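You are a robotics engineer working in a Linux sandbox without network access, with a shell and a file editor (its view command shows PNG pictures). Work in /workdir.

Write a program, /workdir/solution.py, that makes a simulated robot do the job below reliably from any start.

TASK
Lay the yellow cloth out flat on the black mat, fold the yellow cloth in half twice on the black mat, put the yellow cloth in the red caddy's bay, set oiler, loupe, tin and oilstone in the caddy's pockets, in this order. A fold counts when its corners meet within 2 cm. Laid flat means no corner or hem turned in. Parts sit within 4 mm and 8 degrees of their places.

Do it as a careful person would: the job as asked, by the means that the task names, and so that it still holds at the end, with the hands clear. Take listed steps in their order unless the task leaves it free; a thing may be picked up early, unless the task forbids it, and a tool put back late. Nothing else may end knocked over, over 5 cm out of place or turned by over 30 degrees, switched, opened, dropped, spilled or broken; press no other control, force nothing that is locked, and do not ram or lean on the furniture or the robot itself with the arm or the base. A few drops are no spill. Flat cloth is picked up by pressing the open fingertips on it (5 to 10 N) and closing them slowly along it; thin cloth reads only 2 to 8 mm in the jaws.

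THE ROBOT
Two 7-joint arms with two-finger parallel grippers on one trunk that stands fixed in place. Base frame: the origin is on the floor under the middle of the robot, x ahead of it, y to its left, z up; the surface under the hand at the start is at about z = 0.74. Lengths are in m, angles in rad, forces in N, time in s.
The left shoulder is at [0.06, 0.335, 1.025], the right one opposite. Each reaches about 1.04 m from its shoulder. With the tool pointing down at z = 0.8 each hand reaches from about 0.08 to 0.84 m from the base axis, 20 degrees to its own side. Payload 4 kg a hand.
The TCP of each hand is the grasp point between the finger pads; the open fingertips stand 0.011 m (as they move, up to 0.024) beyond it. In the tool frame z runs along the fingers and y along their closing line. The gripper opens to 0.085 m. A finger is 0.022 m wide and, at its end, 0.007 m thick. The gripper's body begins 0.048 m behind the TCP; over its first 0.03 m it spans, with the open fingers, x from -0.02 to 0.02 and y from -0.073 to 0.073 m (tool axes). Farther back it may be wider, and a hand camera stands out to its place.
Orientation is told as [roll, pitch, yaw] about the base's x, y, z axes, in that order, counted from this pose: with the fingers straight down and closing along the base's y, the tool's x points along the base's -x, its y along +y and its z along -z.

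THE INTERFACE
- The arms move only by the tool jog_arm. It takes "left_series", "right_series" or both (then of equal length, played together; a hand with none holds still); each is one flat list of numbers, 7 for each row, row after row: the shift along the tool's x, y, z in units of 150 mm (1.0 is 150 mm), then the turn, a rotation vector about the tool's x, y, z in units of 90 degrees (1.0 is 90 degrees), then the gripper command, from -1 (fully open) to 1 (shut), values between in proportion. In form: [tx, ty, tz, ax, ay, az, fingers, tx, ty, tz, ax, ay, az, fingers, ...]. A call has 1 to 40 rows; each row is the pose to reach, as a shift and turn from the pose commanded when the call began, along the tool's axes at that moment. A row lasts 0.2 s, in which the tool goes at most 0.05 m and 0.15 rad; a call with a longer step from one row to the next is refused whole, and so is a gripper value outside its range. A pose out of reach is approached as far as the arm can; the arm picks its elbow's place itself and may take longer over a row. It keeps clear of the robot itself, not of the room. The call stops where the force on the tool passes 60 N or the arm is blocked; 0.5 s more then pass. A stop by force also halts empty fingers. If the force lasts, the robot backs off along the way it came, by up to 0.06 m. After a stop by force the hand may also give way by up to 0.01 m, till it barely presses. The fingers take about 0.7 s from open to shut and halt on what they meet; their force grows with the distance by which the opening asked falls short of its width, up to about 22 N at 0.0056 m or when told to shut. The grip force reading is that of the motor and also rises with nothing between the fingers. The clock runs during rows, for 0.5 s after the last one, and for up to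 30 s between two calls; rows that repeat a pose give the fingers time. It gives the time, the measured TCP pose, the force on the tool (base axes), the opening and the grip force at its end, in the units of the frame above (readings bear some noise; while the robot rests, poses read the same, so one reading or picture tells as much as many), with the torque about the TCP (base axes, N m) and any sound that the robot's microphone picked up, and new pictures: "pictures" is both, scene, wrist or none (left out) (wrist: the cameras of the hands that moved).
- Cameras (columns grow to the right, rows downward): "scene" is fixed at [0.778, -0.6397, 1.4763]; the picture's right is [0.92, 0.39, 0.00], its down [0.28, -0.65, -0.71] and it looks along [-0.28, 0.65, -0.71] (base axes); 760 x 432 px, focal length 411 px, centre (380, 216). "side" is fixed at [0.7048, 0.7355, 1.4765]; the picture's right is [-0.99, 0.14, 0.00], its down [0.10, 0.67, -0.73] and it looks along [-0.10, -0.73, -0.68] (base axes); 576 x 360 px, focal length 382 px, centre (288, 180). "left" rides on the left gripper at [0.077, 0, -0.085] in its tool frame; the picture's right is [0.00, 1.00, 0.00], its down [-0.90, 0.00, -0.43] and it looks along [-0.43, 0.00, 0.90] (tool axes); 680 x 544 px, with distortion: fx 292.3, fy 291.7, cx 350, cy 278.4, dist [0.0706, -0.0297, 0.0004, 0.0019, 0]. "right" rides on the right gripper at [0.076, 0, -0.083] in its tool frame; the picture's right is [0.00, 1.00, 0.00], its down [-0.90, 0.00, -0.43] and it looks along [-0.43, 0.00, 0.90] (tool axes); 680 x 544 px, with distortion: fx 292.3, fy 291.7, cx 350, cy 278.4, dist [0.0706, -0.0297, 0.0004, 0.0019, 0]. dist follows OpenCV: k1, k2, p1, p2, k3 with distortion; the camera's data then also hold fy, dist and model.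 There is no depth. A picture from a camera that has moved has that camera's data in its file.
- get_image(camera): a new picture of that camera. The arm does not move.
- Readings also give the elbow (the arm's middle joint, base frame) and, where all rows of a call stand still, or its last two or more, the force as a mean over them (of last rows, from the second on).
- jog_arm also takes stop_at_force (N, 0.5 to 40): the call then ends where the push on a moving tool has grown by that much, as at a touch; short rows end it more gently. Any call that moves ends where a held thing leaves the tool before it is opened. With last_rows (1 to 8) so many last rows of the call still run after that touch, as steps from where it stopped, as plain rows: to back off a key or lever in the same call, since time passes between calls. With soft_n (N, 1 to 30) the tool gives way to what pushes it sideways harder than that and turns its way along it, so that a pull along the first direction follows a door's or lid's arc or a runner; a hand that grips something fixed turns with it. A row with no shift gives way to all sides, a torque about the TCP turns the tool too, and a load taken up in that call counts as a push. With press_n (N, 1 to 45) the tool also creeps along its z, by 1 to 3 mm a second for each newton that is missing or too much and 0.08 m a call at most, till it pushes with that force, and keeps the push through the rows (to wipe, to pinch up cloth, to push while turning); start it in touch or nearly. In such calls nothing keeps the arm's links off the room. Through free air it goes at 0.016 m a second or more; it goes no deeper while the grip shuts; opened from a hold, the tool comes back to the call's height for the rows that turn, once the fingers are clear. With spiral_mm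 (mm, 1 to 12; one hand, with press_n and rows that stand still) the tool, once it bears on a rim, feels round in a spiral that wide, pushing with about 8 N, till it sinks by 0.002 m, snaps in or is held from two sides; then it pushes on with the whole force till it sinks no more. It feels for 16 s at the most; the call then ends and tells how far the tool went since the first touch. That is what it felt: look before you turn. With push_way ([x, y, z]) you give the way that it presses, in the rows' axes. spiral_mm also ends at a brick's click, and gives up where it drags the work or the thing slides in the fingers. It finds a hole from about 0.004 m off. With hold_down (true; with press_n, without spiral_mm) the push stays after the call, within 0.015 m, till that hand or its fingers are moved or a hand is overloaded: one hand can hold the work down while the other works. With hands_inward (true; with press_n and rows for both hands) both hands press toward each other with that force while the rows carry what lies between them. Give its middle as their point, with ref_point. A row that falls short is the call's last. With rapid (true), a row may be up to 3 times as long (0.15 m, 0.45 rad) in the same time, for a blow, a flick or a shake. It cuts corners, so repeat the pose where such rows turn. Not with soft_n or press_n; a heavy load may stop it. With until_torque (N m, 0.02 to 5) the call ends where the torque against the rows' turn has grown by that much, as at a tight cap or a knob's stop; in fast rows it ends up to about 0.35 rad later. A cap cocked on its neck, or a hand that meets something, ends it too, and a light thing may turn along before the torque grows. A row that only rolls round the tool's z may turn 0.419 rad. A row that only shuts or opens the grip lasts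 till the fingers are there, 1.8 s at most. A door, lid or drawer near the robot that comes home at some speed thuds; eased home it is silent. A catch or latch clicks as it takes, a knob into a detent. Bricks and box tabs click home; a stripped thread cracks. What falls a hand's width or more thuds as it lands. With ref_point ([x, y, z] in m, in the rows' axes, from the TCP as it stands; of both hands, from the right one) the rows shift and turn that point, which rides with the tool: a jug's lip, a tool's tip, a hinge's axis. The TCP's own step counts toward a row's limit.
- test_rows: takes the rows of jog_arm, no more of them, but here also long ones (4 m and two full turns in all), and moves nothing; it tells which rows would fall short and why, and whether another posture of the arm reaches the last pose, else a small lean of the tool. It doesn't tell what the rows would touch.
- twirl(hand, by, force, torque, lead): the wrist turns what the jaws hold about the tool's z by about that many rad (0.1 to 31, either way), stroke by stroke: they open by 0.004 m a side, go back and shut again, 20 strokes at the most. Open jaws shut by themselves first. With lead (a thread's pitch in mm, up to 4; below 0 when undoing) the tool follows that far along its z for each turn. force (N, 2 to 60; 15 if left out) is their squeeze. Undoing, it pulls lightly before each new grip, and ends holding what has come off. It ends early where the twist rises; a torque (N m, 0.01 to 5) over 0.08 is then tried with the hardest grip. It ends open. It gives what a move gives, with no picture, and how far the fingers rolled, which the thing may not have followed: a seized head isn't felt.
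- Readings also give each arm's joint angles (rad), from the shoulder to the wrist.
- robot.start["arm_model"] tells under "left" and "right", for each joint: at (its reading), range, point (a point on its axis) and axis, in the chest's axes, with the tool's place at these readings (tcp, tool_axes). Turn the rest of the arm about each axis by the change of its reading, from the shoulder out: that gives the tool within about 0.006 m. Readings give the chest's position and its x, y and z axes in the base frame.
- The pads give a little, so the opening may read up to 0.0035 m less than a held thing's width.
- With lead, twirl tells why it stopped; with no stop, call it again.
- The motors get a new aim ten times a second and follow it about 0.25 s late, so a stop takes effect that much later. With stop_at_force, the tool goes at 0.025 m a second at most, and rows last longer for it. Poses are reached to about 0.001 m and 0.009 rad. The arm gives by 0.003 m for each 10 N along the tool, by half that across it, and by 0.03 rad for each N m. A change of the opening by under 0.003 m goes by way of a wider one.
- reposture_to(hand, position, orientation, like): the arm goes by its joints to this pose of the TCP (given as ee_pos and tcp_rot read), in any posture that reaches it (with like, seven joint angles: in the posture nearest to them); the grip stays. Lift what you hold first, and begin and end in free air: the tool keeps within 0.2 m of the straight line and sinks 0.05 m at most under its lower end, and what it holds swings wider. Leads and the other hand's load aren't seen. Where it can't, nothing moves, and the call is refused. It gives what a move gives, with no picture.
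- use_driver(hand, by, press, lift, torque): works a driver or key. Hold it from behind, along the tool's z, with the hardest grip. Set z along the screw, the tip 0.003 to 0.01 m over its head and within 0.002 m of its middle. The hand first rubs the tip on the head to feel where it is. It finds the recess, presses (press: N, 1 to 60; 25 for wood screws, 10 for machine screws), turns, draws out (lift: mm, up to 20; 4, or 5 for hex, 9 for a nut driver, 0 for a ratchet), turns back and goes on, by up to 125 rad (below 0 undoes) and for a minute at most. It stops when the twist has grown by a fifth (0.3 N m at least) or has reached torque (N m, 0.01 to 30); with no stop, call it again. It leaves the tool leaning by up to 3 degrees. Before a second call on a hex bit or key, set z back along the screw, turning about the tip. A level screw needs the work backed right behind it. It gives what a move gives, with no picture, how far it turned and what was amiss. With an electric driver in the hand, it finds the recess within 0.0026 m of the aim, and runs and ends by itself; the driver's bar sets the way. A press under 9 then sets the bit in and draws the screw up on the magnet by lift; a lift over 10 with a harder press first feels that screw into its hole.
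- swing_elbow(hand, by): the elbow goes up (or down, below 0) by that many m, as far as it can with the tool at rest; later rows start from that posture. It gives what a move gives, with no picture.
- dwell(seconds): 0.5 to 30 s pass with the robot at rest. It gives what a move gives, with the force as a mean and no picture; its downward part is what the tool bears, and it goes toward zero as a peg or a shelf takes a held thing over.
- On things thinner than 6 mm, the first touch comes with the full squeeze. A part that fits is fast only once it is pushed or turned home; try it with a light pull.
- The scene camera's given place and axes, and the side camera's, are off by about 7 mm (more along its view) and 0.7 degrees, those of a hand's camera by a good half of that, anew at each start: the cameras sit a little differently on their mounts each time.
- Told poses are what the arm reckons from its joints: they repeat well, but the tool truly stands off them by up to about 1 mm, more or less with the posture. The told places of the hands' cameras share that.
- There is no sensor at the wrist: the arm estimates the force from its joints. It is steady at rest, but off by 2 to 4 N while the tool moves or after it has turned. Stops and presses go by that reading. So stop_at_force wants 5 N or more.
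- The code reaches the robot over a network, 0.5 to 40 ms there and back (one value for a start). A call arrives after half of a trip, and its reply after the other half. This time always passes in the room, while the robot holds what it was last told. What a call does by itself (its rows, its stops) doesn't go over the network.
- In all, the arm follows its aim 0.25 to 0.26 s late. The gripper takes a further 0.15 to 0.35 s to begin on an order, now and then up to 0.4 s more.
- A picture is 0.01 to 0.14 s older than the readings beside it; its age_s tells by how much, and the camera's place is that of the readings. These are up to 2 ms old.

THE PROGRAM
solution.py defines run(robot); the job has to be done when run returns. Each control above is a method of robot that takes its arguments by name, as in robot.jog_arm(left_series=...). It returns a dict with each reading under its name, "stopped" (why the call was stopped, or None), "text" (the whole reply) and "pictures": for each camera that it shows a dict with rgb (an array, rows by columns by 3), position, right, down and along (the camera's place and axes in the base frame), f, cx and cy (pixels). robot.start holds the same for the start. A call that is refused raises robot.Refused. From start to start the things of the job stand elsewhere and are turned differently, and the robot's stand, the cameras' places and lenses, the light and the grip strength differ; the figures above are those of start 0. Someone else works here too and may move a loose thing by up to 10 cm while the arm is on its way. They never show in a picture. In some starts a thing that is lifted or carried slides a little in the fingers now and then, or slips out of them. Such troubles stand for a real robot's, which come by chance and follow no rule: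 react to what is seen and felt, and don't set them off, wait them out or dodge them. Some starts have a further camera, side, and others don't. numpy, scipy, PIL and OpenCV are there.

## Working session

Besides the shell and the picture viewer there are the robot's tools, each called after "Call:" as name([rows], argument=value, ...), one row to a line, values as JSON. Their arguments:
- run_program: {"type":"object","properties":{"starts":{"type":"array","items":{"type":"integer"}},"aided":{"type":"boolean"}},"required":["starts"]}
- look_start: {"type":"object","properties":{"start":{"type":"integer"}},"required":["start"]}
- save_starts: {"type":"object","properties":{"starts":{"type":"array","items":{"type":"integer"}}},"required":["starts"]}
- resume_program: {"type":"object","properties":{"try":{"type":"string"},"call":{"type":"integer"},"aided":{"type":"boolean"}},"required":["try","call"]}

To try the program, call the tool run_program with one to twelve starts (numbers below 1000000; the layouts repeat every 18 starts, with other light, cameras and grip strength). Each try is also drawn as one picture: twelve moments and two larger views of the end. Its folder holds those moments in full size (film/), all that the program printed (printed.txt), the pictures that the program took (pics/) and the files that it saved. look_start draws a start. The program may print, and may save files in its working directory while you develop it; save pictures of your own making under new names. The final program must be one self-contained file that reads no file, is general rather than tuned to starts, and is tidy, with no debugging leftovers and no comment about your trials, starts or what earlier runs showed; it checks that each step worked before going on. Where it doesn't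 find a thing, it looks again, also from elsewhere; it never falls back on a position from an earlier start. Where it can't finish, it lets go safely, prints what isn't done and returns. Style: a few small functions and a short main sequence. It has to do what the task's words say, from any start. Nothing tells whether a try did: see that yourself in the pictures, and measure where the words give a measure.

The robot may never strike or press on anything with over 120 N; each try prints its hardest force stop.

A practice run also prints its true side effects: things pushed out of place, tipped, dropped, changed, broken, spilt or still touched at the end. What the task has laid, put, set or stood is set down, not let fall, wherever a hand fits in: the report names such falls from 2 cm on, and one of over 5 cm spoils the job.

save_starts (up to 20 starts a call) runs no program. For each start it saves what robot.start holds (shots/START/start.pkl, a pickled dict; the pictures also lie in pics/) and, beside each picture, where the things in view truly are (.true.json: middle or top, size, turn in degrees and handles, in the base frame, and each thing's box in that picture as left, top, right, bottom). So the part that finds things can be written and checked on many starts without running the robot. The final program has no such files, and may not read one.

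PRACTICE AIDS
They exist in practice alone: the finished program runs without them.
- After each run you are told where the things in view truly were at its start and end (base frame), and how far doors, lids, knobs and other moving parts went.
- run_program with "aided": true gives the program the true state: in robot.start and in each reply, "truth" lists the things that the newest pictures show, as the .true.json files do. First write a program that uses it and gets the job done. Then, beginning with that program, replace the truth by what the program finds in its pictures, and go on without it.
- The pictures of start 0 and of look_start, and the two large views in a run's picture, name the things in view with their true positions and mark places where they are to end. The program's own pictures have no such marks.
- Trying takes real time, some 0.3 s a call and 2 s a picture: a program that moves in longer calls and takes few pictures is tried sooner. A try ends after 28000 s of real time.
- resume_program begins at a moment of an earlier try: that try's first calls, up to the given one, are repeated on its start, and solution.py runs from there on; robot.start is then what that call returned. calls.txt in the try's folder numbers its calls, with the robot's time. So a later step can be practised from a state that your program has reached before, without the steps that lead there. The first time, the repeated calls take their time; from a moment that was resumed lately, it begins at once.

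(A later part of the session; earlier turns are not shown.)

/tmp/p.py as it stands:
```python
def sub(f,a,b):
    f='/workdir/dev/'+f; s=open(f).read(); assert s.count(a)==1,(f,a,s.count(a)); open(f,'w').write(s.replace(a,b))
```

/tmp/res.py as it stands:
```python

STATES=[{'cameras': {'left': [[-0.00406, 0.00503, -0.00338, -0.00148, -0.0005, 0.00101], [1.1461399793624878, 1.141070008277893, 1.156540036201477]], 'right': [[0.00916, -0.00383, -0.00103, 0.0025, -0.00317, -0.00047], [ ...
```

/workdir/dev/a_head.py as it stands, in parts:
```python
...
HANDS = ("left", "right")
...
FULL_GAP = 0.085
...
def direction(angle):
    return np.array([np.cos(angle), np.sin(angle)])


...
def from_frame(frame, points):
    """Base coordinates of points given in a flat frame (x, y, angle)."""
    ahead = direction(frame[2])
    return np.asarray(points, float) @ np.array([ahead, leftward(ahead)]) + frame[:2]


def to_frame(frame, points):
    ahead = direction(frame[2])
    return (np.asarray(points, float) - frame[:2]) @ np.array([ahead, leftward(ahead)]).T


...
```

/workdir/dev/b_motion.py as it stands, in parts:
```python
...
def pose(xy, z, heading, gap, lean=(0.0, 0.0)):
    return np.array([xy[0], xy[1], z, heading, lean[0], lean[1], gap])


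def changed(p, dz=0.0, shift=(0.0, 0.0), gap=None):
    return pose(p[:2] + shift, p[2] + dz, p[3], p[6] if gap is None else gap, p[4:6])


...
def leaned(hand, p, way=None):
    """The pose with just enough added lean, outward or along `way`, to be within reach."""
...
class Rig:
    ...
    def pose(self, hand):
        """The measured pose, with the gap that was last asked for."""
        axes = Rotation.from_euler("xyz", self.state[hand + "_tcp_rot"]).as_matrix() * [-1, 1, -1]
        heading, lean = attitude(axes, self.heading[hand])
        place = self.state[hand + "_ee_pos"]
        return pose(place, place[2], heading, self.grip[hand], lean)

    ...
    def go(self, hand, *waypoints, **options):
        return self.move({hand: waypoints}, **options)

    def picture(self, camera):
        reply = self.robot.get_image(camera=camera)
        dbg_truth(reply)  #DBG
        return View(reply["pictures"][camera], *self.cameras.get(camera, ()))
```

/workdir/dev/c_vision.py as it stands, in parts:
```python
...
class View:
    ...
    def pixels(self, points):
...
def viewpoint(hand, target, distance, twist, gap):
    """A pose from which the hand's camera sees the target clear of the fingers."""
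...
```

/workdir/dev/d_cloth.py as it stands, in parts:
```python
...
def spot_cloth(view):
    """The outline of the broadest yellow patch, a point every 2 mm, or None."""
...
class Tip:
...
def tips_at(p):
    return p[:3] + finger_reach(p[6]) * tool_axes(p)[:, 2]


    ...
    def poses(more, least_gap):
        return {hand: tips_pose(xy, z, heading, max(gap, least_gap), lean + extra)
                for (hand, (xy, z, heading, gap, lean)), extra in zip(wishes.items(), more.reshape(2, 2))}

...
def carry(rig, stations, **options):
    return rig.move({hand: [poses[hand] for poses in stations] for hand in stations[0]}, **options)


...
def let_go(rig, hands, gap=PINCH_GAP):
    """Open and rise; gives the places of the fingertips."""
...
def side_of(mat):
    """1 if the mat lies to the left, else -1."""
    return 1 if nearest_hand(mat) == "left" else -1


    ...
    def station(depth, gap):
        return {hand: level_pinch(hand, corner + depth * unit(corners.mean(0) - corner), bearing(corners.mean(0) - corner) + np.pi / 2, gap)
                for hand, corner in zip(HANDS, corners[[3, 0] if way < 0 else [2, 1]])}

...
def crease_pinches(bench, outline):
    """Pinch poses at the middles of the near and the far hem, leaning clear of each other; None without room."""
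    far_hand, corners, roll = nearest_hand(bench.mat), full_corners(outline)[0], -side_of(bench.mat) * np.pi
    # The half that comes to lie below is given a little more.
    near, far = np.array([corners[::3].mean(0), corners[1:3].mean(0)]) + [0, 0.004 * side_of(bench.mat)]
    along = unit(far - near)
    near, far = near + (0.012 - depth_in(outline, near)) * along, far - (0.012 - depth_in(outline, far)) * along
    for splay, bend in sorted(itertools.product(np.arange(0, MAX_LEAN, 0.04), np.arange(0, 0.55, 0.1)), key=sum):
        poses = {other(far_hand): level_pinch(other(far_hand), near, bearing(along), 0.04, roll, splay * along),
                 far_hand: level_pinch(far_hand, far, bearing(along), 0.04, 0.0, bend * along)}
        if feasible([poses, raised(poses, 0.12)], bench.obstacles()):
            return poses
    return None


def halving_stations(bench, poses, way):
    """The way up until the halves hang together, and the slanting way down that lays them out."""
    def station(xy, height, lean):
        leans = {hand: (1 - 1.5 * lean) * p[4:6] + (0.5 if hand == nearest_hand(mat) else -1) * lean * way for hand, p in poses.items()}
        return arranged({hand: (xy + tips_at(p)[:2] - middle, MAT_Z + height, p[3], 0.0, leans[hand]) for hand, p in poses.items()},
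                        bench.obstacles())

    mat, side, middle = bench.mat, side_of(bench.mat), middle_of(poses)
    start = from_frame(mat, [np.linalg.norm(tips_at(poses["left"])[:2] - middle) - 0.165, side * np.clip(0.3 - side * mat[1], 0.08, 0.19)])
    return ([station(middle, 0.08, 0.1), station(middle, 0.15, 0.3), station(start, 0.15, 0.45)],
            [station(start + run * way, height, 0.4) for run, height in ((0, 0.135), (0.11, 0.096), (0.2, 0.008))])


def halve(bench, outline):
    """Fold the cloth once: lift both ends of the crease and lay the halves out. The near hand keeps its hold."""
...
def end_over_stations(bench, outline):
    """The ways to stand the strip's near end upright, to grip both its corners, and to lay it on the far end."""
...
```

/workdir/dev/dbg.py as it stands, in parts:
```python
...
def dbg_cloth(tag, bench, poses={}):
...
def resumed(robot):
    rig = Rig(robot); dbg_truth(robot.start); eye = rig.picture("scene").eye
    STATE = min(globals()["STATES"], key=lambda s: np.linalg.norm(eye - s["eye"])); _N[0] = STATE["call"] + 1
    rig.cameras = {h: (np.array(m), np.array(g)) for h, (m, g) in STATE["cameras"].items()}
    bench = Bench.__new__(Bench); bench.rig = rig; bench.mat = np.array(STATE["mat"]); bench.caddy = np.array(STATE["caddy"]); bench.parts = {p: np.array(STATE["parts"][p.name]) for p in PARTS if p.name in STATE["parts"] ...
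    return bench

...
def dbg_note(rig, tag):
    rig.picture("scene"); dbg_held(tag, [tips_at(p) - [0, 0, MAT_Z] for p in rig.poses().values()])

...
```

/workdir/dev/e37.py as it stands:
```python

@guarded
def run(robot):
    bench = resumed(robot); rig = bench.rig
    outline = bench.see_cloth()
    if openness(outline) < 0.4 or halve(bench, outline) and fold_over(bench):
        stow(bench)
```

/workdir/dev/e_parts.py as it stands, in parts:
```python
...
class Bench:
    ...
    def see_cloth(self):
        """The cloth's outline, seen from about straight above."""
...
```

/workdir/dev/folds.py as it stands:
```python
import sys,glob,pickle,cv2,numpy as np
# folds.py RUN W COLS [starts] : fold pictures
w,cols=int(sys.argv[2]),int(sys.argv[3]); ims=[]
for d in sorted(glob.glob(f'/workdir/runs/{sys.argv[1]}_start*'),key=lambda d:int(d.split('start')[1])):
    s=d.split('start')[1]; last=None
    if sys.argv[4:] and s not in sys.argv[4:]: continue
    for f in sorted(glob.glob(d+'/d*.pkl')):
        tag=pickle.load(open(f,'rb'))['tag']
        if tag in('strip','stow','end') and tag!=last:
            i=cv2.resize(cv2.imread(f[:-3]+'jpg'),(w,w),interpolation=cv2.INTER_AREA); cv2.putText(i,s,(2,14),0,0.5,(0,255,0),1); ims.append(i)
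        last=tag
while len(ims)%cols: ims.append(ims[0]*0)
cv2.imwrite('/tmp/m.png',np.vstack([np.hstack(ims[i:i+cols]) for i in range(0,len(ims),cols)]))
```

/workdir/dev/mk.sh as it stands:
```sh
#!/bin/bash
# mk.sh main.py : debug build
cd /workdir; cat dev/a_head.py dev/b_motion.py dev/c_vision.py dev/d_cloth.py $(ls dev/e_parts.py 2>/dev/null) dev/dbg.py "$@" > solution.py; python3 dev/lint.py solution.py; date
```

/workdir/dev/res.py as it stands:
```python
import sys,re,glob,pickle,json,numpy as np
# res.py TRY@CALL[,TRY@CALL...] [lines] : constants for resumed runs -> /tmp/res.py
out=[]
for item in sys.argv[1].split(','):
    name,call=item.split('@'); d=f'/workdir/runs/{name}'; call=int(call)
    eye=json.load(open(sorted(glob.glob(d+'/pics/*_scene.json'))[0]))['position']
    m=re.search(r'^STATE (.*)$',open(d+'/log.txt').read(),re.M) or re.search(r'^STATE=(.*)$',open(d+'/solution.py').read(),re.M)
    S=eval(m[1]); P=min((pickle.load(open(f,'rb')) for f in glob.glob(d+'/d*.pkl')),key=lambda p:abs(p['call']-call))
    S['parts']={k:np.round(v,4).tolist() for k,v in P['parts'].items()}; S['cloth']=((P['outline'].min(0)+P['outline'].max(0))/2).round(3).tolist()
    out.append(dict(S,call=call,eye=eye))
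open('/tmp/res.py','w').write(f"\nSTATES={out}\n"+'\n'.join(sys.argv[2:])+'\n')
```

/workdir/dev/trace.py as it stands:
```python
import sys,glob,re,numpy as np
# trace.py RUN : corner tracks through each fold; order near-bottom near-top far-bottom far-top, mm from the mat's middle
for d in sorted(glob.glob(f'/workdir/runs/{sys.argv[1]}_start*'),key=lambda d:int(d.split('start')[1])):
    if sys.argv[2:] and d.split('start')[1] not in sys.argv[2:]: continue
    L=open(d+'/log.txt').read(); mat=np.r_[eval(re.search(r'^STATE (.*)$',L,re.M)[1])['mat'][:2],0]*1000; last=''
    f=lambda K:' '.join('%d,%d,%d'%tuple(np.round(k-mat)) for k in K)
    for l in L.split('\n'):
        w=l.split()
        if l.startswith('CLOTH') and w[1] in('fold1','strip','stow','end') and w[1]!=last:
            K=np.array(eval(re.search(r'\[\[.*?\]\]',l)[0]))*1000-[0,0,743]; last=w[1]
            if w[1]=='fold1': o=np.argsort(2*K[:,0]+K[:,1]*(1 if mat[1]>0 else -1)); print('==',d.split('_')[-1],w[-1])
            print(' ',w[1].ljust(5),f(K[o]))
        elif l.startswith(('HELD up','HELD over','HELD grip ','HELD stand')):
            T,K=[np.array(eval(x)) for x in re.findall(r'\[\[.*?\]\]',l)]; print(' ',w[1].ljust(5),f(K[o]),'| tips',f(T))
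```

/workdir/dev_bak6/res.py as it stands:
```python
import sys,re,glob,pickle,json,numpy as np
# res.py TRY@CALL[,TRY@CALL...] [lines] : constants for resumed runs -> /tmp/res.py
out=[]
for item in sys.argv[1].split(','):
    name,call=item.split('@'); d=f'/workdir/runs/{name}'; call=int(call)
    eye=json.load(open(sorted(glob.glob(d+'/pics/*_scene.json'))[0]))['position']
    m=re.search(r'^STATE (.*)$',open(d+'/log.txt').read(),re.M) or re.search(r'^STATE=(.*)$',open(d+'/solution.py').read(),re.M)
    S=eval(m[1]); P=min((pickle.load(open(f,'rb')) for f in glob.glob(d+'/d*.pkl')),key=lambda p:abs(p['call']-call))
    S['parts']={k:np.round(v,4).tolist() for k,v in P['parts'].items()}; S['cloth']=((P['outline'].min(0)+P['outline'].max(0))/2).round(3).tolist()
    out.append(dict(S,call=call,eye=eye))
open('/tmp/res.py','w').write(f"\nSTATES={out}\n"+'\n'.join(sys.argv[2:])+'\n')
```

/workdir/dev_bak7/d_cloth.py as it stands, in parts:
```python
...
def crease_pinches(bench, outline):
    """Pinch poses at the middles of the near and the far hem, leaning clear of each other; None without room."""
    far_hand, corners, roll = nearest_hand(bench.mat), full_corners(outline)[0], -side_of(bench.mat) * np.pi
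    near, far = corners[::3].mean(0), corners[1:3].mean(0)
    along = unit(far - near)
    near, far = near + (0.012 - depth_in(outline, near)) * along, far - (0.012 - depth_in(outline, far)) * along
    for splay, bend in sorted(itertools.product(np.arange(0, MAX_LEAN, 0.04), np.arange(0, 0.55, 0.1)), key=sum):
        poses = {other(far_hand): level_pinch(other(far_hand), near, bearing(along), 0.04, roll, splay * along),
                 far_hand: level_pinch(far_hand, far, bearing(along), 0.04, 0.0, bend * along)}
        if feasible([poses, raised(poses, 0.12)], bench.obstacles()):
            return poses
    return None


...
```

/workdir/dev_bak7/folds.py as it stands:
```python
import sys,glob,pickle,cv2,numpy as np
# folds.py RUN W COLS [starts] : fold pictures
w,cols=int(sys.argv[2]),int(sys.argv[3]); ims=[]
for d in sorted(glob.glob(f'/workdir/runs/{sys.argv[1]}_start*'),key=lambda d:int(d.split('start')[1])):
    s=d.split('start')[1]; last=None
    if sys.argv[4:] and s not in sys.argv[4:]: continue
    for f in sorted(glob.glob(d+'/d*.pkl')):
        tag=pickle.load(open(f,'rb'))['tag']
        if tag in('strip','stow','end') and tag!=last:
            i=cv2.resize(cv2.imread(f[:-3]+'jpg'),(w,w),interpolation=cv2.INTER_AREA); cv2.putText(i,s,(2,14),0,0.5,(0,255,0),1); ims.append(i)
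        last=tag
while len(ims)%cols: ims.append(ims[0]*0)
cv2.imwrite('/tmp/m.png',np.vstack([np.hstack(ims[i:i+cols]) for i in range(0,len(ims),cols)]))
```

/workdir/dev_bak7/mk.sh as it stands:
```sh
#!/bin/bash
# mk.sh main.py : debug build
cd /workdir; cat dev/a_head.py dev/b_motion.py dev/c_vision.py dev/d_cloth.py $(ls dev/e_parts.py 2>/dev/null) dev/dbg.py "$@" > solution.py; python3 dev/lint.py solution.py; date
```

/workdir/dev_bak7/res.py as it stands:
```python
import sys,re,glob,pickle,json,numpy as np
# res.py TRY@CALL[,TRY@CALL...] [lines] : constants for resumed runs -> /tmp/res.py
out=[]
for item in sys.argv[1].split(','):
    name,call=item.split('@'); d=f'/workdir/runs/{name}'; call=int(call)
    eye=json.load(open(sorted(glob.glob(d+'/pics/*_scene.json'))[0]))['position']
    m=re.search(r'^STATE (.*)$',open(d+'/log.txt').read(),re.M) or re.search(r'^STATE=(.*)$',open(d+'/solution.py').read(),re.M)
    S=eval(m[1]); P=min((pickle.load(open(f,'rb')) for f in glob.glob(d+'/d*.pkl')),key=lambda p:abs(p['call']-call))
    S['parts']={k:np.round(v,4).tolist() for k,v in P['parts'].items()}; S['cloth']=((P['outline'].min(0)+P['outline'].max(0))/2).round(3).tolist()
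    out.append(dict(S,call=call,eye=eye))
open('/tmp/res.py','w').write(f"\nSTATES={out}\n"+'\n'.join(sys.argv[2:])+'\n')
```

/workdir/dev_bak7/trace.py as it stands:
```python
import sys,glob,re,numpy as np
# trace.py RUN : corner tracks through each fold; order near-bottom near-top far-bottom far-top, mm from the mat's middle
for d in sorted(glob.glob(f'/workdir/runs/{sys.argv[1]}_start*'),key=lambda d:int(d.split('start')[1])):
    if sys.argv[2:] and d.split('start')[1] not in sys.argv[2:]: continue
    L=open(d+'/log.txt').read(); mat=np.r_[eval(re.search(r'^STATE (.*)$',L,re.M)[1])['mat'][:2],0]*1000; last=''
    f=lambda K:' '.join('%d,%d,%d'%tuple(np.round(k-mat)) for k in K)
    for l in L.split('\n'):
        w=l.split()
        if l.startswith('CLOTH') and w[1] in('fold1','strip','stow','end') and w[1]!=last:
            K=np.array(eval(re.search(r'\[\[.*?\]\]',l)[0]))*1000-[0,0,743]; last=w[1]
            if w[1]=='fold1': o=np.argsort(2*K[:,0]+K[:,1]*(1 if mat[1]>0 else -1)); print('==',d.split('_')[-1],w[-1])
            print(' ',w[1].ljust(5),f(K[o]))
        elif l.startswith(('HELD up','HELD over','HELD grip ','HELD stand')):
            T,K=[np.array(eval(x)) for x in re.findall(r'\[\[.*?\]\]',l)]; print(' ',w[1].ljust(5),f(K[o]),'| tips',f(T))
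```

View /tmp/m.png

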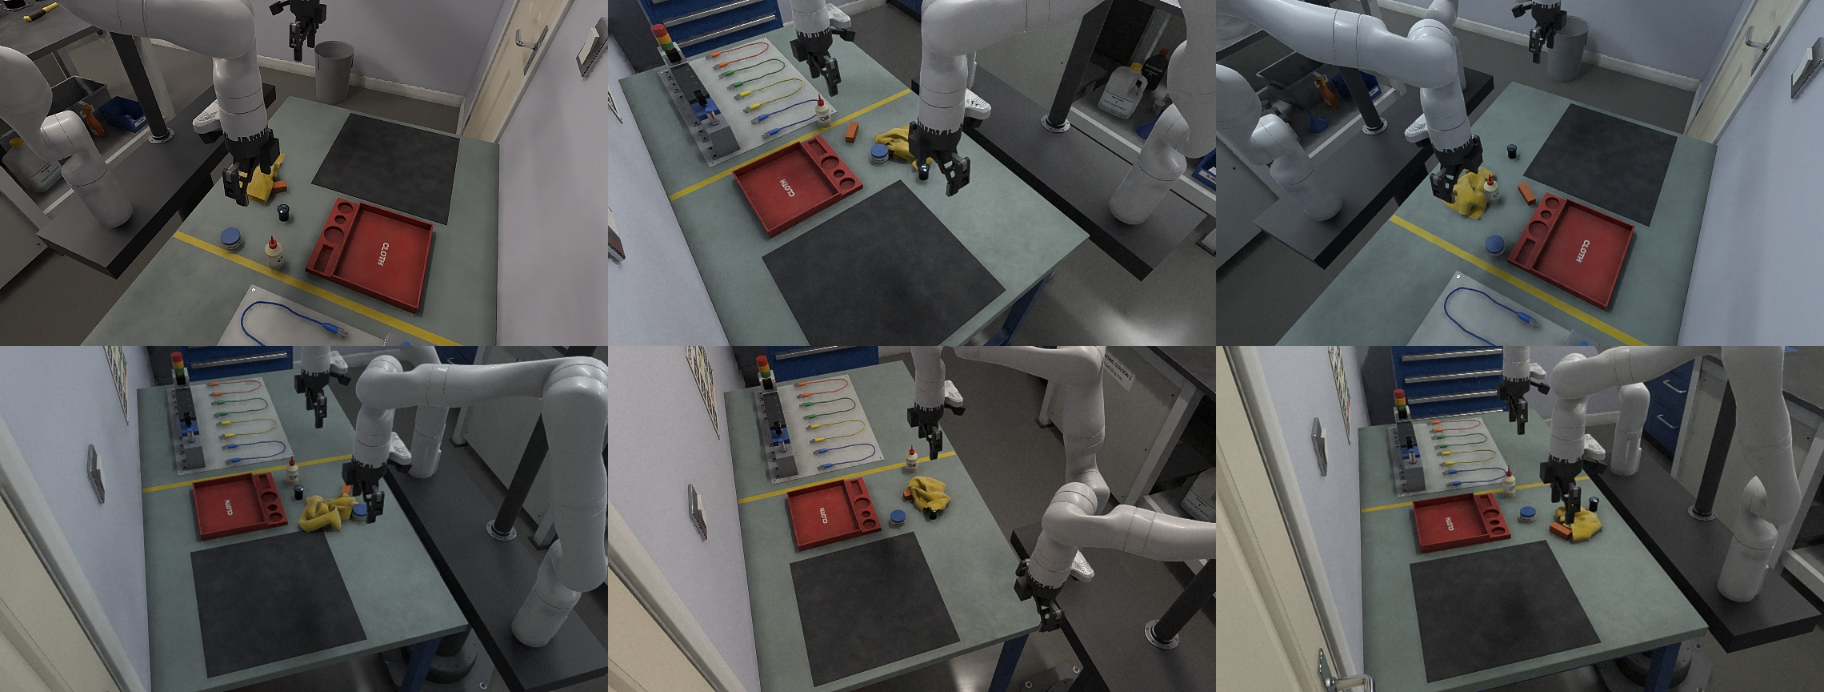

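```bash
cd /workdir; grep -n "#4[0-9] \|#5[0-7] \|#3[6-9] \|CLOTH\|PINCH" runs/102_start2/log.txt | cut -c1-400; echo; grep -n "#29[3-9] \|#30[0-3] " runs/101_start4/log.txt | cut -c1-330; grep -c "^SLIP" runs/10[012]_*/log.txt | grep -v ":0"; grep -h -B1 "^SLIP" runs/10[012]_*/log.txt | grep -v "^SLIP\|^--" | sed 's/F=\[[^]]*\]//g; s/q=\[[^]]*\]//g' | cut -c1-260
```

```text
24:CLOTH one [[0.244, -0.186, 0.741], [0.286, -0.104, 0.741], [0.374, -0.102, 0.798], [0.284, -0.217, 0.747]] 0.23 0.804 hems [0.092, 0.088, 0.146, 0.051] spread 0.155 #27
33:  #36 t=80.5 real=167  | l [0.789, 0.267, 0.771, -0.095, 0.06, -0.001] gap=0.038 F=[-1.9, 0.1, -0.4]
34:  #37 t=81.8 real=170  | l [0.79, 0.268, 0.892, -0.095, 0.136, -0.011] gap=0.038 F=[-1.7, 0.6, 0.1]
35:  #38 t=84.0 real=172  | r [0.417, -0.215, 1.107, 0.322, 0.006, -0.008] gap=0.0852 F=[-7.6, 6.0, 0.0] | l [0.449, 0.152, 1.0, -0.44, 0.01, 0.001] gap=0.0852 F=[-0.7, 0.6, 1.9]
36:  #40 t=86.8 real=178  | l [0.63, 0.16, 1.114, -0.299, 0.045, -0.021] gap=0.0852 F=[-2.5, 0.0, 2.0] | r [0.45, -0.213, 1.0, 0.311, -0.002, 0.002] gap=0.0852 F=[-7.0, 6.4, 0.6]
39:CLOTH hem 8.2 [[0.792, 0.283, 0.748], [0.66, 0.163, 0.744], [0.575, 0.029, 0.746], [0.718, 0.029, 0.745]] 0.4 0.774 hems [0.178, 0.159, 0.143, 0.265] spread 0.334 #41
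40:  #42 t=91.3 real=184  | r [0.718, 0.037, 0.891, 1.586, 0.046, 0.352] gap=0.0384 F=[-6.2, 5.0, 0.8] | l [0.821, 0.267, 0.89, 0.612, 0.244, 0.121] gap=0.0384 F=[-1.9, 1.7, 1.2]
41:  #43 t=93.2 real=186  | l [0.82, 0.266, 0.823, 0.626, 0.202, 0.124] gap=0.0384 F=[0.3, 1.2, 0.6] | r [0.716, 0.038, 0.823, 1.6, 0.01, 0.333] gap=0.0384 F=[-5.8, 4.0, 0.7]
42:  #44 t=95.7 real=189 {'stop_at_force': 10} | l [0.819, 0.268, 0.774, 0.615, 0.177, 0.134] gap=0.0384 F=[-2.0, -0.7, 2.9] | r [0.716, 0.038, 0.775, 1.596, -0.012, 0.318] gap=0.0384 F=[-1.1, 1.1, 0.4]
43:  #45 t=106.0 real=223 {'press_n': 9, 'push_way': [-0.26673171536378, 0.005319931928654436, 0.9637561363453775]} | l [0.821, 0.266, 0.769, 0.612, 0.187, 0.129] gap=0.0064 F=[-1.6, -0.3, 9.0] | r [0.718, 0.039, 0.769, 1.597, 0.0, 0.321] gap=0.0008 F=[-1.6, 0.2, 8.9]
44:  #46 t=107.3 real=228  | l [0.82, 0.265, 0.781, 0.611, 0.179, 0.128] gap=0.0032 F=[-0.2, -2.3, 1.5] | r [0.716, 0.039, 0.78, 1.597, -0.006, 0.318] gap=0.0004 F=[-0.2, 1.0, 0.9] stopped in row 3 (right hand): the held thing left the tool; the commanded pose is now the measured one
45:PINCH FAILED
46:  #47 t=108.7 real=231  | l [0.82, 0.265, 0.782, 0.611, 0.179, 0.128] gap=0.0384 F=[-2.0, -1.5, 0.7] | r [0.716, 0.039, 0.782, 1.597, -0.006, 0.318] gap=0.0384 F=[0.3, 1.3, 1.0]
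47:  #48 t=110.0 real=233  | l [0.819, 0.265, 0.901, 0.607, 0.257, 0.117] gap=0.0384 F=[-2.2, 0.0, 1.9] | r [0.716, 0.038, 0.9, 1.598, 0.045, 0.349] gap=0.0384 F=[-0.6, -0.4, -0.7]
48:  #49 t=113.7 real=236  | l [0.65, 0.147, 1.112, -0.306, 0.119, -0.036] gap=0.0852 F=[-3.8, 0.4, 0.8] | r [0.45, -0.23, 1.0, 0.257, 0.003, 0.001] gap=0.0852 F=[-1.3, 2.7, -0.8]
51:CLOTH hem 5.8 [[0.796, 0.284, 0.745], [0.66, 0.163, 0.744], [0.575, 0.028, 0.746], [0.72, 0.023, 0.745]] 0.41 0.773 hems [0.182, 0.16, 0.145, 0.272] spread 0.338 #50
52:  #51 t=118.2 real=243  | r [0.717, 0.034, 0.888, 1.655, 0.022, 0.387] gap=0.046 F=[-0.3, 1.3, 0.4] | l [0.818, 0.269, 0.887, 0.027, 0.222, 0.001] gap=0.0464 F=[-2.7, -0.4, -0.2]
53:  #52 t=120.1 real=245  | l [0.818, 0.268, 0.822, 0.027, 0.178, 0.001] gap=0.0464 F=[-3.2, -1.3, 0.0] | r [0.715, 0.036, 0.822, 1.654, -0.014, 0.367] gap=0.046 F=[-0.8, 0.9, 0.6]
54:  #53 t=122.6 real=249 {'stop_at_force': 10} | l [0.818, 0.268, 0.772, 0.027, 0.157, 0.002] gap=0.0464 F=[-0.4, -0.5, 0.7] | r [0.716, 0.037, 0.773, 1.651, -0.031, 0.362] gap=0.0456 F=[0.3, 0.0, -0.6]
55:  #54 t=131.0 real=280 {'press_n': 9, 'push_way': [-0.2570810317097735, -5.314673485786089e-05, 0.9663898490311573]} | l [0.818, 0.266, 0.771, 0.021, 0.167, 0.002] gap=0.0028 F=[-1.8, -0.8, 9.5] | r [0.717, 0.037, 0.769, 1.659, -0.03, 0.362] gap=0.0 F=[-3.1, -2.9, 9.2]
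56:PINCH FAILED
57:  #55 t=133.4 real=288  | l [0.818, 0.266, 0.771, 0.021, 0.167, 0.002] gap=0.0376 F=[1.8, -0.4, 0.4] | r [0.717, 0.037, 0.77, 1.659, -0.03, 0.362] gap=0.038 F=[-0.1, -0.2, -1.0]
58:  #56 t=135.4 real=294  | l [0.817, 0.267, 0.88, 0.022, 0.22, 0.003] gap=0.0376 F=[2.4, 0.7, 1.0] | r [0.716, 0.037, 0.88, 1.657, 0.024, 0.39] gap=0.038 F=[1.0, -0.4, -0.9]
59:  #57 t=139.2 real=306  | l [0.653, 0.147, 1.112, -0.306, 0.114, -0.039] gap=0.0852 F=[1.1, 1.3, 0.6] | r [0.45, -0.234, 1.0, 0.255, 0.001, -0.004] gap=0.0852 F=[-0.4, 1.6, -1.3]
63:CLOTH one [[0.369, -0.444, 0.851], [0.414, -0.256, 0.741], [0.368, -0.365, 0.838], [0.36, -0.345, 1.11]] 0.19 1.11 hems [0.193, 0.118, 0.022, 0.099] spread 0.193 #62

312:  #293 t=703.7 real=1393  | l [0.7, 0.263, 1.107, -0.107, 0.174, -0.028] gap=0.0852 F=[-0.3, -1.0, 0.9] | r [0.45, -0.106, 1.0, 0.532, 0.003, -0.004] gap=0.0848 F=[-1.9, -1.7, -1.0]
316:  #295 t=707.6 real=1398  | r [0.701, 0.184, 0.89, 0.327, 0.413, 0.153] gap=0.038 F=[-1.6, -0.6, -1.2] | l [0.81, 0.347, 0.89, -1.085, 0.198, -0.24] gap=0.038 F=[-0.5, 0.5, -0.1]
317:  #296 t=709.4 real=1399  | l [0.809, 0.347, 0.823, -1.086, 0.148, -0.252] gap=0.038 F=[0.0, -1.8, 0.9] | r [0.698, 0.186, 0.824, 0.327, 0.393, 0.145] gap=0.038 F=[-0.2, -0.7, -1.2]
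318:  #297 t=711.9 real=1401 {'stop_at_force': 10} | l [0.808, 0.347, 0.775, -1.084, 0.13, -0.249] gap=0.038 F=[-0.1, 1.4, 0.0] | r [0.7, 0.184, 0.775, 0.328, 0.374, 0.13] gap=0.038 F=[-1.3, 0.9, 0.1]
319:  #298 t=718.2 real=1417 {'press_n': 9, 'push_way': [-0.3320735084170672, 0.00042383854565421886, 0.9432534152434684]} | l [0.808, 0.346, 0.769, -1.082, 0.136, -0.248] gap=0.0016 F=[-3.6, -0.4, 9.1] | r [0.701, 0.187, 0.769, 0.326, 0.394, 0.131] gap=0.0008 F=[-2.2, -1.9, 8.3]
320:  #299 t=719.3 real=1421  | l [0.808, 0.348, 0.781, -1.082, 0.132, -0.244] gap=0.0016 F=[-0.3, 0.6, -1.3] | r [0.7, 0.184, 0.78, 0.325, 0.381, 0.128] gap=0.0008 F=[0.2, -0.3, -1.3] MISS 0.012 q=[0.728, 1.29, -0.03, 0.527, 0.223, 0.963, -0.499]
321:  #300 t=723.9 real=1433  | l [0.601, 0.444, 1.083, -1.269, 0.001, -0.002] gap=0.0016 F=[-0.2, 0.0, -0.2] | r [0.464, 0.304, 1.085, 0.139, 0.235, 0.367] gap=0.0004 F=[-0.4, 0.4, 0.6]
322:  #301 t=727.5 real=1445  | l [0.802, 0.24, 0.772, -1.28, 0.117, -0.013] gap=0.0016 F=[0.4, 1.3, 0.6] | r [0.672, 0.105, 0.771, 0.132, 0.111, 0.086] gap=0.0 F=[-1.2, -0.2, 0.8]
323:  #302 t=728.8 real=1449  | l [0.802, 0.24, 0.772, -1.28, 0.117, -0.013] gap=0.0376 F=[0.1, 0.5, -0.5] | r [0.672, 0.105, 0.772, 0.132, 0.112, 0.086] gap=0.038 F=[-0.5, 0.0, 0.1]
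324:  #303 t=730.1 real=1452  | l [0.801, 0.24, 0.892, -1.281, 0.177, -0.021] gap=0.0376 F=[-0.4, 1.0, -1.5] | r [0.672, 0.105, 0.892, 0.131, 0.159, 0.12] gap=0.038 F=[-1.0, 0.3, -0.3]
runs/100_start1/log.txt:1
runs/100_start10/log.txt:1
runs/101_start0/log.txt:1
runs/101_start12/log.txt:1
runs/101_start13/log.txt:1
runs/101_start14/log.txt:1
runs/101_start16/log.txt:1
runs/102_start16/log.txt:1
  #111 t=280.1 real=617  | l [0.597, 0.207, 1.084, 0.286, 0.022, -0.006] gap=0.0  MISS 0.142  | r [0.509, -0.063, 1.084, 1.522, -0.003, -0.002] gap=0.002  MISS 0.055  stopped in row 20 (left hand): the held thing left the tool; the commanded pose is now the me
  #104 t=283.0 real=679  | l [0.866, 0.166, 1.086, -0.552, 0.628, -0.137] gap=0.0024  MISS 0.029  | r [0.821, -0.068, 1.085, 0.454, 0.551, 0.176] gap=0.0  MISS 0.069  stopped in row 19 (right hand): the held thing left the tool; the commanded pose is now the m
  #47 t=112.7 real=236  | l [0.897, 0.312, 0.958, 0.299, 0.54, -0.019] gap=0.0017  MISS 0.412  | r [0.725, 0.115, 0.959, 1.399, 0.356, 0.241] gap=0.0  MISS 0.264  stopped in row 8 (right hand): the held thing left the tool; the commanded pose is now the measur
  #101 t=231.2 real=546  | l [0.798, -0.182, 0.773, -0.117, 0.54, -0.375] gap=0.0017  | r [0.801, -0.468, 0.773, -0.71, 0.128, -0.03] gap=0.0  stopped in row 15 (right hand): the held thing left the tool; the commanded pose is now the measured one
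  #62 t=148.1 real=343  | l [0.761, 0.193, 0.773, -1.185, 0.02, 0.001] gap=0.0  | r [0.62, 0.054, 0.771, -0.57, -0.002, -0.003] gap=0.0017  stopped in row 15 (left hand): the held thing left the tool; the commanded pose is now the measured one
  #268 t=731.6 real=1557  | l [0.886, 0.214, 1.084, 0.783, 0.658, -0.095] gap=0.0007  | r [0.864, -0.088, 1.084, 2.272, 0.657, 0.197] gap=0.0  MISS 0.020  stopped in row 26 (right hand): the held thing left the tool; the commanded pose is now the measured one
STRIP? 0.502 [0.284 0.147 0.274 0.136] [0.154 0.288] 0.44
STRIP? 0.509 [0.299 0.13  0.3   0.126] [0.145 0.307] 1.15
```

```bash
cd /workdir; python3 - <<'E'
exec(open('/tmp/p.py').read())
sub('d_cloth.py','''    # The half that comes to lie below is given a little more.
    near, far = np.array([corners[::3].mean(0), corners[1:3].mean(0)]) + [0, 0.004 * side_of(bench.mat)]
''','''    near, far = corners[::3].mean(0), corners[1:3].mean(0)
''')
sub('d_cloth.py','''    return ([station(middle, 0.08, 0.1), station(middle, 0.15, 0.3), station(start, 0.15, 0.45)],
''','''    if side > 0:
        x, y = to_frame(mat, start)
        return ([station(middle, 0.08, 0.1), station(middle, 0.15, 0.3), station(from_frame(mat, [x, 0.245]), 0.15, 0.4)],
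                [station(from_frame(mat, [x, y]), height, 0.4) for y, height in ((0.245, 0.035), (0.18, 0.03), (y - 0.16, 0.03), (y - 0.2, 0.008))])
    return ([station(middle, 0.08, 0.1), station(middle, 0.15, 0.3), station(start, 0.15, 0.45)],
''')
E
python3 dev/dry.py 0 2 6 8 10; python3 dev/res.py 102_start0@216,101_start15@141,101_start0@167,102_start6@142,102_start3@119,064_start7@90; dev/mk.sh /tmp/res.py dev/e37.py; sed -n '214,218p' runs/102_start0/calls.txt | cut -c1-150
```

```text
0 True [0.016, 0.728, 0.068, 2.503, 0.034] 2s | True [0.016, 0.717, 0.032, 2.547, 0.023] 1s |  [0.033, 0.715, -0.004, 2.435, 0.022] 1s
2 True [0.011, 0.729, 0.097, 2.475, 0.051] 1s | True [0.016, 0.718, 0.064, 2.506, 0.023] 1s |  [0.033, 0.71, -0.003, 2.501, 0.022] 1s
6 True [0.014, 0.727, 0.036, 2.478, 0.044] 2s | True [0.016, 0.717, 0.012, 2.508, 0.023] 1s |  [0.032, 0.714, -0.004, 2.46, 0.022] 0s
8 True [0.012, 0.733, 0.145, 2.616, 0.051] 1s | True [0.016, 0.718, 0.087, 2.622, 0.023] 1s |  [0.036, 0.716, -0.003, 2.428, 0.022] 0s
10 True [0.013, 0.731, 0.097, 2.645, 0.051] 1s | True [0.019, 0.717, 0.087, 2.656, 0.023] 1s |  [0.039, 0.714, -0.003, 2.364, 0.022] 1s
UNDEFINED stand_back in put_cloth_away
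unused: ['uncurl', 'put_cloth_away', 'set_part', 'STATES']
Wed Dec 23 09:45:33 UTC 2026
214 468.8 s jog_arm
215 471.1 s jog_arm
216 471.1 s get_image
217 478.4 s jog_arm
218 479.7 s jog_arm
```

```bash
cd /workdir; python3 - <<'E'
exec(open('/tmp/p.py').read())
sub('d_cloth.py','''        return ([station(middle, 0.08, 0.1), station(middle, 0.15, 0.3), station(from_frame(mat, [x, 0.245]), 0.15, 0.4)],
                [station(from_frame(mat, [x, y]), height, 0.4) for y, height in ((0.245, 0.035), (0.18, 0.03), (y - 0.16, 0.03), (y - 0.2, 0.008))])
''','''        return ([station(middle, 0.08, 0.1)] + [station(xy, 0.15, 0.3) for xy in np.linspace(middle, from_frame(mat, [x, 0.245]), 5)],
                [station(from_frame(mat, [x, v]), 0.03, 0.4) for v in np.linspace(0.245, y - 0.16, 5)] + [station(from_frame(mat, [x, y - 0.2]), 0.008, 0.4)])
''')
E
python3 dev/dry.py 0 8; dev/mk.sh /tmp/res.py dev/e37.py
```

```text
0 True [0.016, 0.728, 0.068, 2.503, 0.034] 2s | True [0.016, 0.717, 0.032, 2.547, 0.023] 1s |  [0.033, 0.715, -0.004, 2.435, 0.022] 1s
8 True [0.012, 0.733, 0.145, 2.616, 0.051] 1s | True [0.016, 0.718, 0.087, 2.622, 0.023] 1s |  [0.036, 0.716, -0.003, 2.428, 0.022] 1s
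UNDEFINED stand_back in put_cloth_away
unused: ['uncurl', 'put_cloth_away', 'set_part', 'STATES']
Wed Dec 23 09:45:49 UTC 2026
```

Call:
resume_program(try="102_start0", call=216, aided=true)

```text
start 0: the program ran to its end; ended at 545 s after 26 calls; force stops 0; side effects: none; picture: runs/103_start0/film.png
truly, at the start (base frame, m): yellow cloth middle [0.372, -0.053, 0.759], its own corners [[0.306, -0.125, 0.741], [0.327, -0.022, 0.741], [0.391, 0.084, 0.741], [0.299, -0.117, 0.743]], 28% lying open; black mat top [0.72, 0.195, 0.743], turned -90.0 degrees; red caddy's bay top [0.782, -0.16, 0.744], turned -90.0 degrees; black loupe middle [0.501, -0.154, 0.76], turned -86.0 degrees; small oiler middle [0.541, -0.287, 0.799], turned -167.0 degrees; marking blue tin middle [0.41, -0.278, 0.756], turned -1.0 degrees; orange oilstone middle [0.432, -0.073, 0.752], turned -144.0 degrees; blue lead middle [0.612, -0.425, 0.746]; blue plug middle [0.732, -0.383, 0.751], turned -90.0 degrees; red caddy middle [0.75, -0.16, 0.755], turned -90.0 degrees; blue plug middle [0.732, -0.467, 0.751], turned -90.0 degrees; yellow lead middle [0.612, -0.575, 0.746]; yellow plug middle [0.732, -0.533, 0.751], turned -90.0 degrees
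truly, at the end (base frame, m): yellow cloth middle [0.743, 0.152, 0.749], its own corners [[0.798, 0.219, 0.761], [0.811, 0.216, 0.744], [0.808, 0.222, 0.748], [0.82, 0.21, 0.754]], 26% lying open; black mat top [0.72, 0.195, 0.743], turned -90.0 degrees; red caddy's bay top [0.782, -0.16, 0.744], turned -90.0 degrees; black loupe middle [0.501, -0.154, 0.76], turned -86.0 degrees; small oiler middle [0.541, -0.287, 0.799], turned -167.0 degrees; marking blue tin middle [0.41, -0.278, 0.756], turned -1.0 degrees; orange oilstone middle [0.432, -0.073, 0.752], turned -144.0 degrees; blue lead middle [0.612, -0.425, 0.746]; red caddy middle [0.75, -0.16, 0.755], turned -90.0 degrees; blue plug middle [0.732, -0.383, 0.751], turned -90.0 degrees
truly, parts that move: door lever turns from 0 (shut) to 40 (open) degrees: -0 at the start, -0 to -0 on the way, -0 at the end
```

```bash
cd /workdir; python3 dev/sum.py 103; python3 dev/trace.py 103; python3 dev/folds.py 103 400 3
```

```text
start0 fold199@472 strip<8> end<24/25>@544 @544
== start0 #219
  fold1 -184,-171,8 -179,122,1 87,-182,1 95,113,4
  up    -188,245,23 -190,246,29 81,225,19 83,246,18 | tips 87,243,152 -165,247,160
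  strip -183,36,1 -184,39,2 95,20,1 92,27,4
  over  67,26,20 67,25,22 92,22,1 89,27,8 | tips 68,8,11 67,-101,19
  end   79,25,18 101,16,11 92,22,1 89,28,5
```

```bash
cd /workdir; ls runs/103_start0/film runs/103_start0/pics | tr '\n' ' '; grep "#22[6-9]\|#23[0-9]\|#24[0-2]" runs/103_start0/log.txt | sed 's/F=\[[^]]*\]//g' | cut -c1-220
```

```text
runs/103_start0/film: 00_0s.png 01_27s.png 02_55s.png 03_94s.png 04_123s.png 05_161s.png 06_202s.png 07_252s.png 08_315s.png 09_416s.png 10_496s.png 11_545s.png  runs/103_start0/pics: 257_left.json 257_left.png 258_scene.json 258_scene.png 260_left.json 260_left.png 268_scene.json 268_scene.png 274_left.json 274_left.png 279_scene.json 279_scene.png 283_right.json 283_right.png 285_left.json 285_left.png   #227 t=501.9 real=737  | l [0.802, 0.103, 0.78, -0.025, 0.167, -0.222] gap=0.0024  | r [0.548, 0.093, 0.778, 3.118, 0.252, 0.395] gap=0.0024 
  #228 t=504.5 real=744  | l [0.802, 0.059, 0.777, -0.029, 0.161, -0.226] gap=0.0151 
  #229 t=505.2 real=745  | l [0.802, 0.059, 0.777, -0.029, 0.161, -0.228] gap=0.0151 
  #230 t=506.6 real=748  | l [0.802, 0.058, 0.897, -0.024, 0.253, -0.254] gap=0.0151 
  #231 t=509.3 real=755  | l [0.662, 0.156, 1.056, 1.255, 0.031, -0.01] gap=0.0852 
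CLOTH strip [[0.536, 0.23, 0.744], [0.814, 0.214, 0.744], [0.811, 0.221, 0.747], [0.535, 0.233, 0.745]] 0.5 0.772 hems [0.278, 0.008, 0.276, 0.003] spread 0.28 #232
  #233 t=513.1 real=766  | l [0.515, 0.261, 0.909, 2.302, 0.461, -0.518] gap=0.0648 
  #234 t=529.2 real=807  | r [0.618, 0.14, 0.846, 2.311, -0.289, 0.615] gap=0.0024  | l [0.542, 0.23, 0.774, 2.295, 0.464, -0.518] gap=0.0029 
  #235 t=535.5 real=835  | r [0.783, 0.078, 0.782, -0.055, 0.16, 0.673] gap=0.0029  | l [0.785, 0.205, 0.779, 1.517, 0.06, -0.14] gap=0.0029 
  #237 t=536.9 real=841  | l [0.785, 0.206, 0.779, 1.517, 0.058, -0.139] gap=0.0295  | r [0.783, 0.078, 0.781, -0.055, 0.16, 0.673] gap=0.0295 
  #238 t=538.5 real=845  | l [0.784, 0.205, 0.9, 1.523, 0.144, -0.153] gap=0.0295  | r [0.783, 0.077, 0.901, -0.061, 0.182, 0.68] gap=0.0295 
  #239 t=542.3 real=847  | r [0.666, -0.173, 1.076, 0.263, 0.055, 0.024] gap=0.0852  | l [0.451, 0.201, 1.0, -0.341, -0.001, 0.003] gap=0.0852 
  #241 t=544.7 real=851  | l [0.661, 0.17, 1.11, -0.266, 0.14, -0.036] gap=0.0852  | r [0.45, -0.214, 0.999, 0.306, 0.002, -0.005] gap=0.0852 
CLOTH end [[0.798, 0.219, 0.761], [0.811, 0.216, 0.744], [0.808, 0.222, 0.748], [0.82, 0.21, 0.754]] 0.26 0.769 hems [0.013, 0.007, 0.017, 0.024] spread 0.024 #242
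```

View /tmp/m.png

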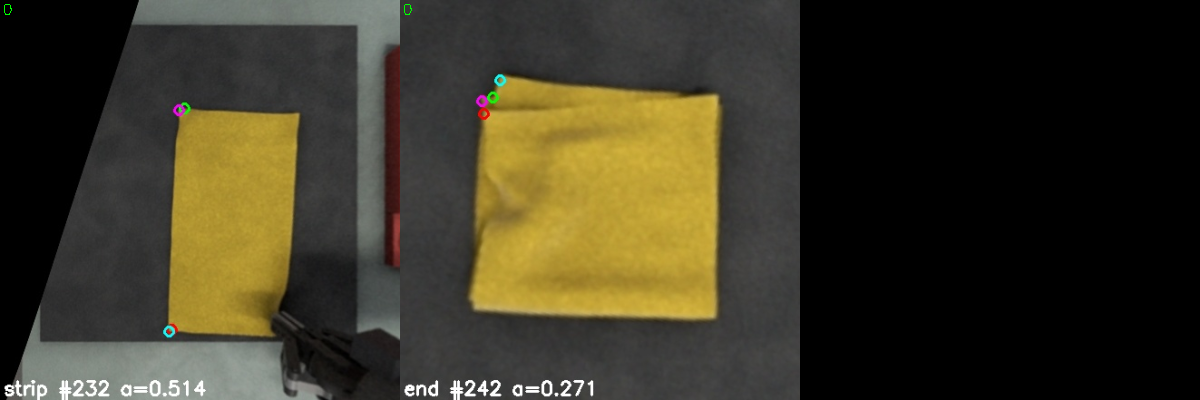

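```bash
cd /workdir; cat > dev/e41.py <<'E'

def snap2(rig, tag):
    dbg_note(rig, "over " + tag); _N[1] += 1; ims = []
    for hand in HANDS:
        v = rig.picture(hand); u = np.clip(v.pixels(tips_at(rig.pose("left"))).astype(int), [300, 130], [380, 414])
        ims.append(v.rgb[u[1] - 130:u[1] + 130, u[0] - 300:u[0] + 300, ::-1].clip(0, 255).astype(np.uint8))
    cv2.imwrite(f"s{_N[1]:02d}.jpg", np.hstack(ims))

@guarded
def run(robot):
    bench = resumed(robot); rig = bench.rig
    halve(bench, bench.see_cloth())
    free = "left"
    rig.go(free, viewpoint(free, bench.cloth, 0.4, 1.5 * side_of(bench.mat), FULL_GAP))
    outline = spot_cloth(rig.picture(free)); dbg_cloth("strip", bench)
    stand, grip, over = end_over_stations(bench, outline)
    rig.go(free, stand[0][free])
    carry(rig, stand + grip, speed=0.07, hold=3); snap2(rig, "grip")
    carry(rig, over[:2], speed=0.08); snap2(rig, "top")
    carry(rig, over[2:3], speed=0.08); snap2(rig, "third")
    carry(rig, over[3:], speed=0.08); snap2(rig, "down")
    way = direction(bench.mat[2]); poses = rig.poses()
    carry(rig, [{h: changed(p, 0, 0.004 * way * (h == free), 0.011) for h, p in poses.items()}]); snap2(rig, "open")
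    p = poses[free]
    rig.go(free, leaned(free, changed(p, 0, 0.035 * way, 0.011)), speed=0.04); snap2(rig, "stroke")
    let_go(rig, HANDS, 0.011)
    bench.see_cloth(); dbg_cloth("end", bench)
E
dev/mk.sh /tmp/res.py dev/e41.py
```

```text
UNDEFINED stand_back in put_cloth_away
unused: ['uncurl', 'put_cloth_away', 'set_part', 'STATES']
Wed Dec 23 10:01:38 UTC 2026
```

Call:
resume_program(try="102_start0", call=216, aided=true)

```text
start 0: the program ran to its end; ended at 539 s after 45 calls; force stops 0; side effects: none; picture: runs/104_start0/film.png
truly, at the start (base frame, m): yellow cloth middle [0.372, -0.053, 0.759], its own corners [[0.306, -0.125, 0.741], [0.327, -0.022, 0.741], [0.391, 0.084, 0.741], [0.299, -0.117, 0.743]], 28% lying open; black mat top [0.72, 0.195, 0.743], turned -90.0 degrees; red caddy's bay top [0.782, -0.16, 0.744], turned -90.0 degrees; black loupe middle [0.501, -0.154, 0.76], turned -86.0 degrees; small oiler middle [0.541, -0.287, 0.799], turned -167.0 degrees; marking blue tin middle [0.41, -0.278, 0.756], turned -1.0 degrees; orange oilstone middle [0.432, -0.073, 0.752], turned -144.0 degrees; blue lead middle [0.612, -0.425, 0.746]; blue plug middle [0.732, -0.383, 0.751], turned -90.0 degrees; red caddy middle [0.75, -0.16, 0.755], turned -90.0 degrees; blue plug middle [0.732, -0.467, 0.751], turned -90.0 degrees; yellow lead middle [0.612, -0.575, 0.746]; yellow plug middle [0.732, -0.533, 0.751], turned -90.0 degrees
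truly, at the end (base frame, m): yellow cloth middle [0.748, 0.15, 0.748], its own corners [[0.818, 0.215, 0.759], [0.814, 0.211, 0.744], [0.813, 0.219, 0.748], [0.83, 0.206, 0.751]], 26% lying open; black mat top [0.72, 0.195, 0.743], turned -90.0 degrees; red caddy's bay top [0.782, -0.16, 0.744], turned -90.0 degrees; black loupe middle [0.501, -0.154, 0.76], turned -86.0 degrees; small oiler middle [0.541, -0.287, 0.799], turned -167.0 degrees; marking blue tin middle [0.41, -0.278, 0.756], turned -1.0 degrees; orange oilstone middle [0.432, -0.073, 0.752], turned -144.0 degrees; red caddy middle [0.75, -0.16, 0.755], turned -90.0 degrees; blue lead middle [0.612, -0.425, 0.746]; blue plug middle [0.732, -0.383, 0.751], turned -90.0 degrees
truly, parts that move: door lever turns from 0 (shut) to 40 (open) degrees: -0 at the start, -0 to -0 on the way, -0 at the end
```

```bash
cd /workdir; python3 dev/sum.py 104; python3 dev/trace.py 104; cat > dev/ss.py <<'E'
import sys,glob,cv2,numpy as np
fs=sorted(glob.glob(f'/workdir/runs/{sys.argv[1]}*/s[0-9]*.jpg'))
cv2.imwrite('/tmp/m.png',np.vstack([cv2.imread(f) for f in fs]))
E
python3 dev/ss.py 104
```

```text
start0 fold199@471 strip<9> end<21/22>@539 @539
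== start0 #219
  fold1 -184,-171,8 -179,122,1 87,-182,1 95,113,4
  up    -186,224,23 -189,251,26 83,222,21 83,239,20 | tips 87,243,153 -166,248,157
  strip -182,38,1 -182,40,2 96,16,1 93,24,4
  over  -177,40,11 -177,41,12 93,18,1 90,26,5 | tips -164,26,11 -106,-40,83
  over  -43,27,121 -42,26,122 93,18,1 90,26,5 | tips -43,11,111 -51,-95,120
  over  39,22,66 39,21,67 93,18,1 90,26,5 | tips 38,6,56 32,-101,64
  over  69,20,21 70,19,23 95,17,1 94,24,6 | tips 70,4,12 68,-104,18
  over  73,21,21 74,12,34 95,17,1 94,25,5 | tips 74,5,12 69,-105,17
  over  105,19,8 111,11,9 95,17,1 94,25,5 | tips 108,3,13 69,-105,17
  end   99,21,16 111,12,8 95,17,1 94,25,5
```

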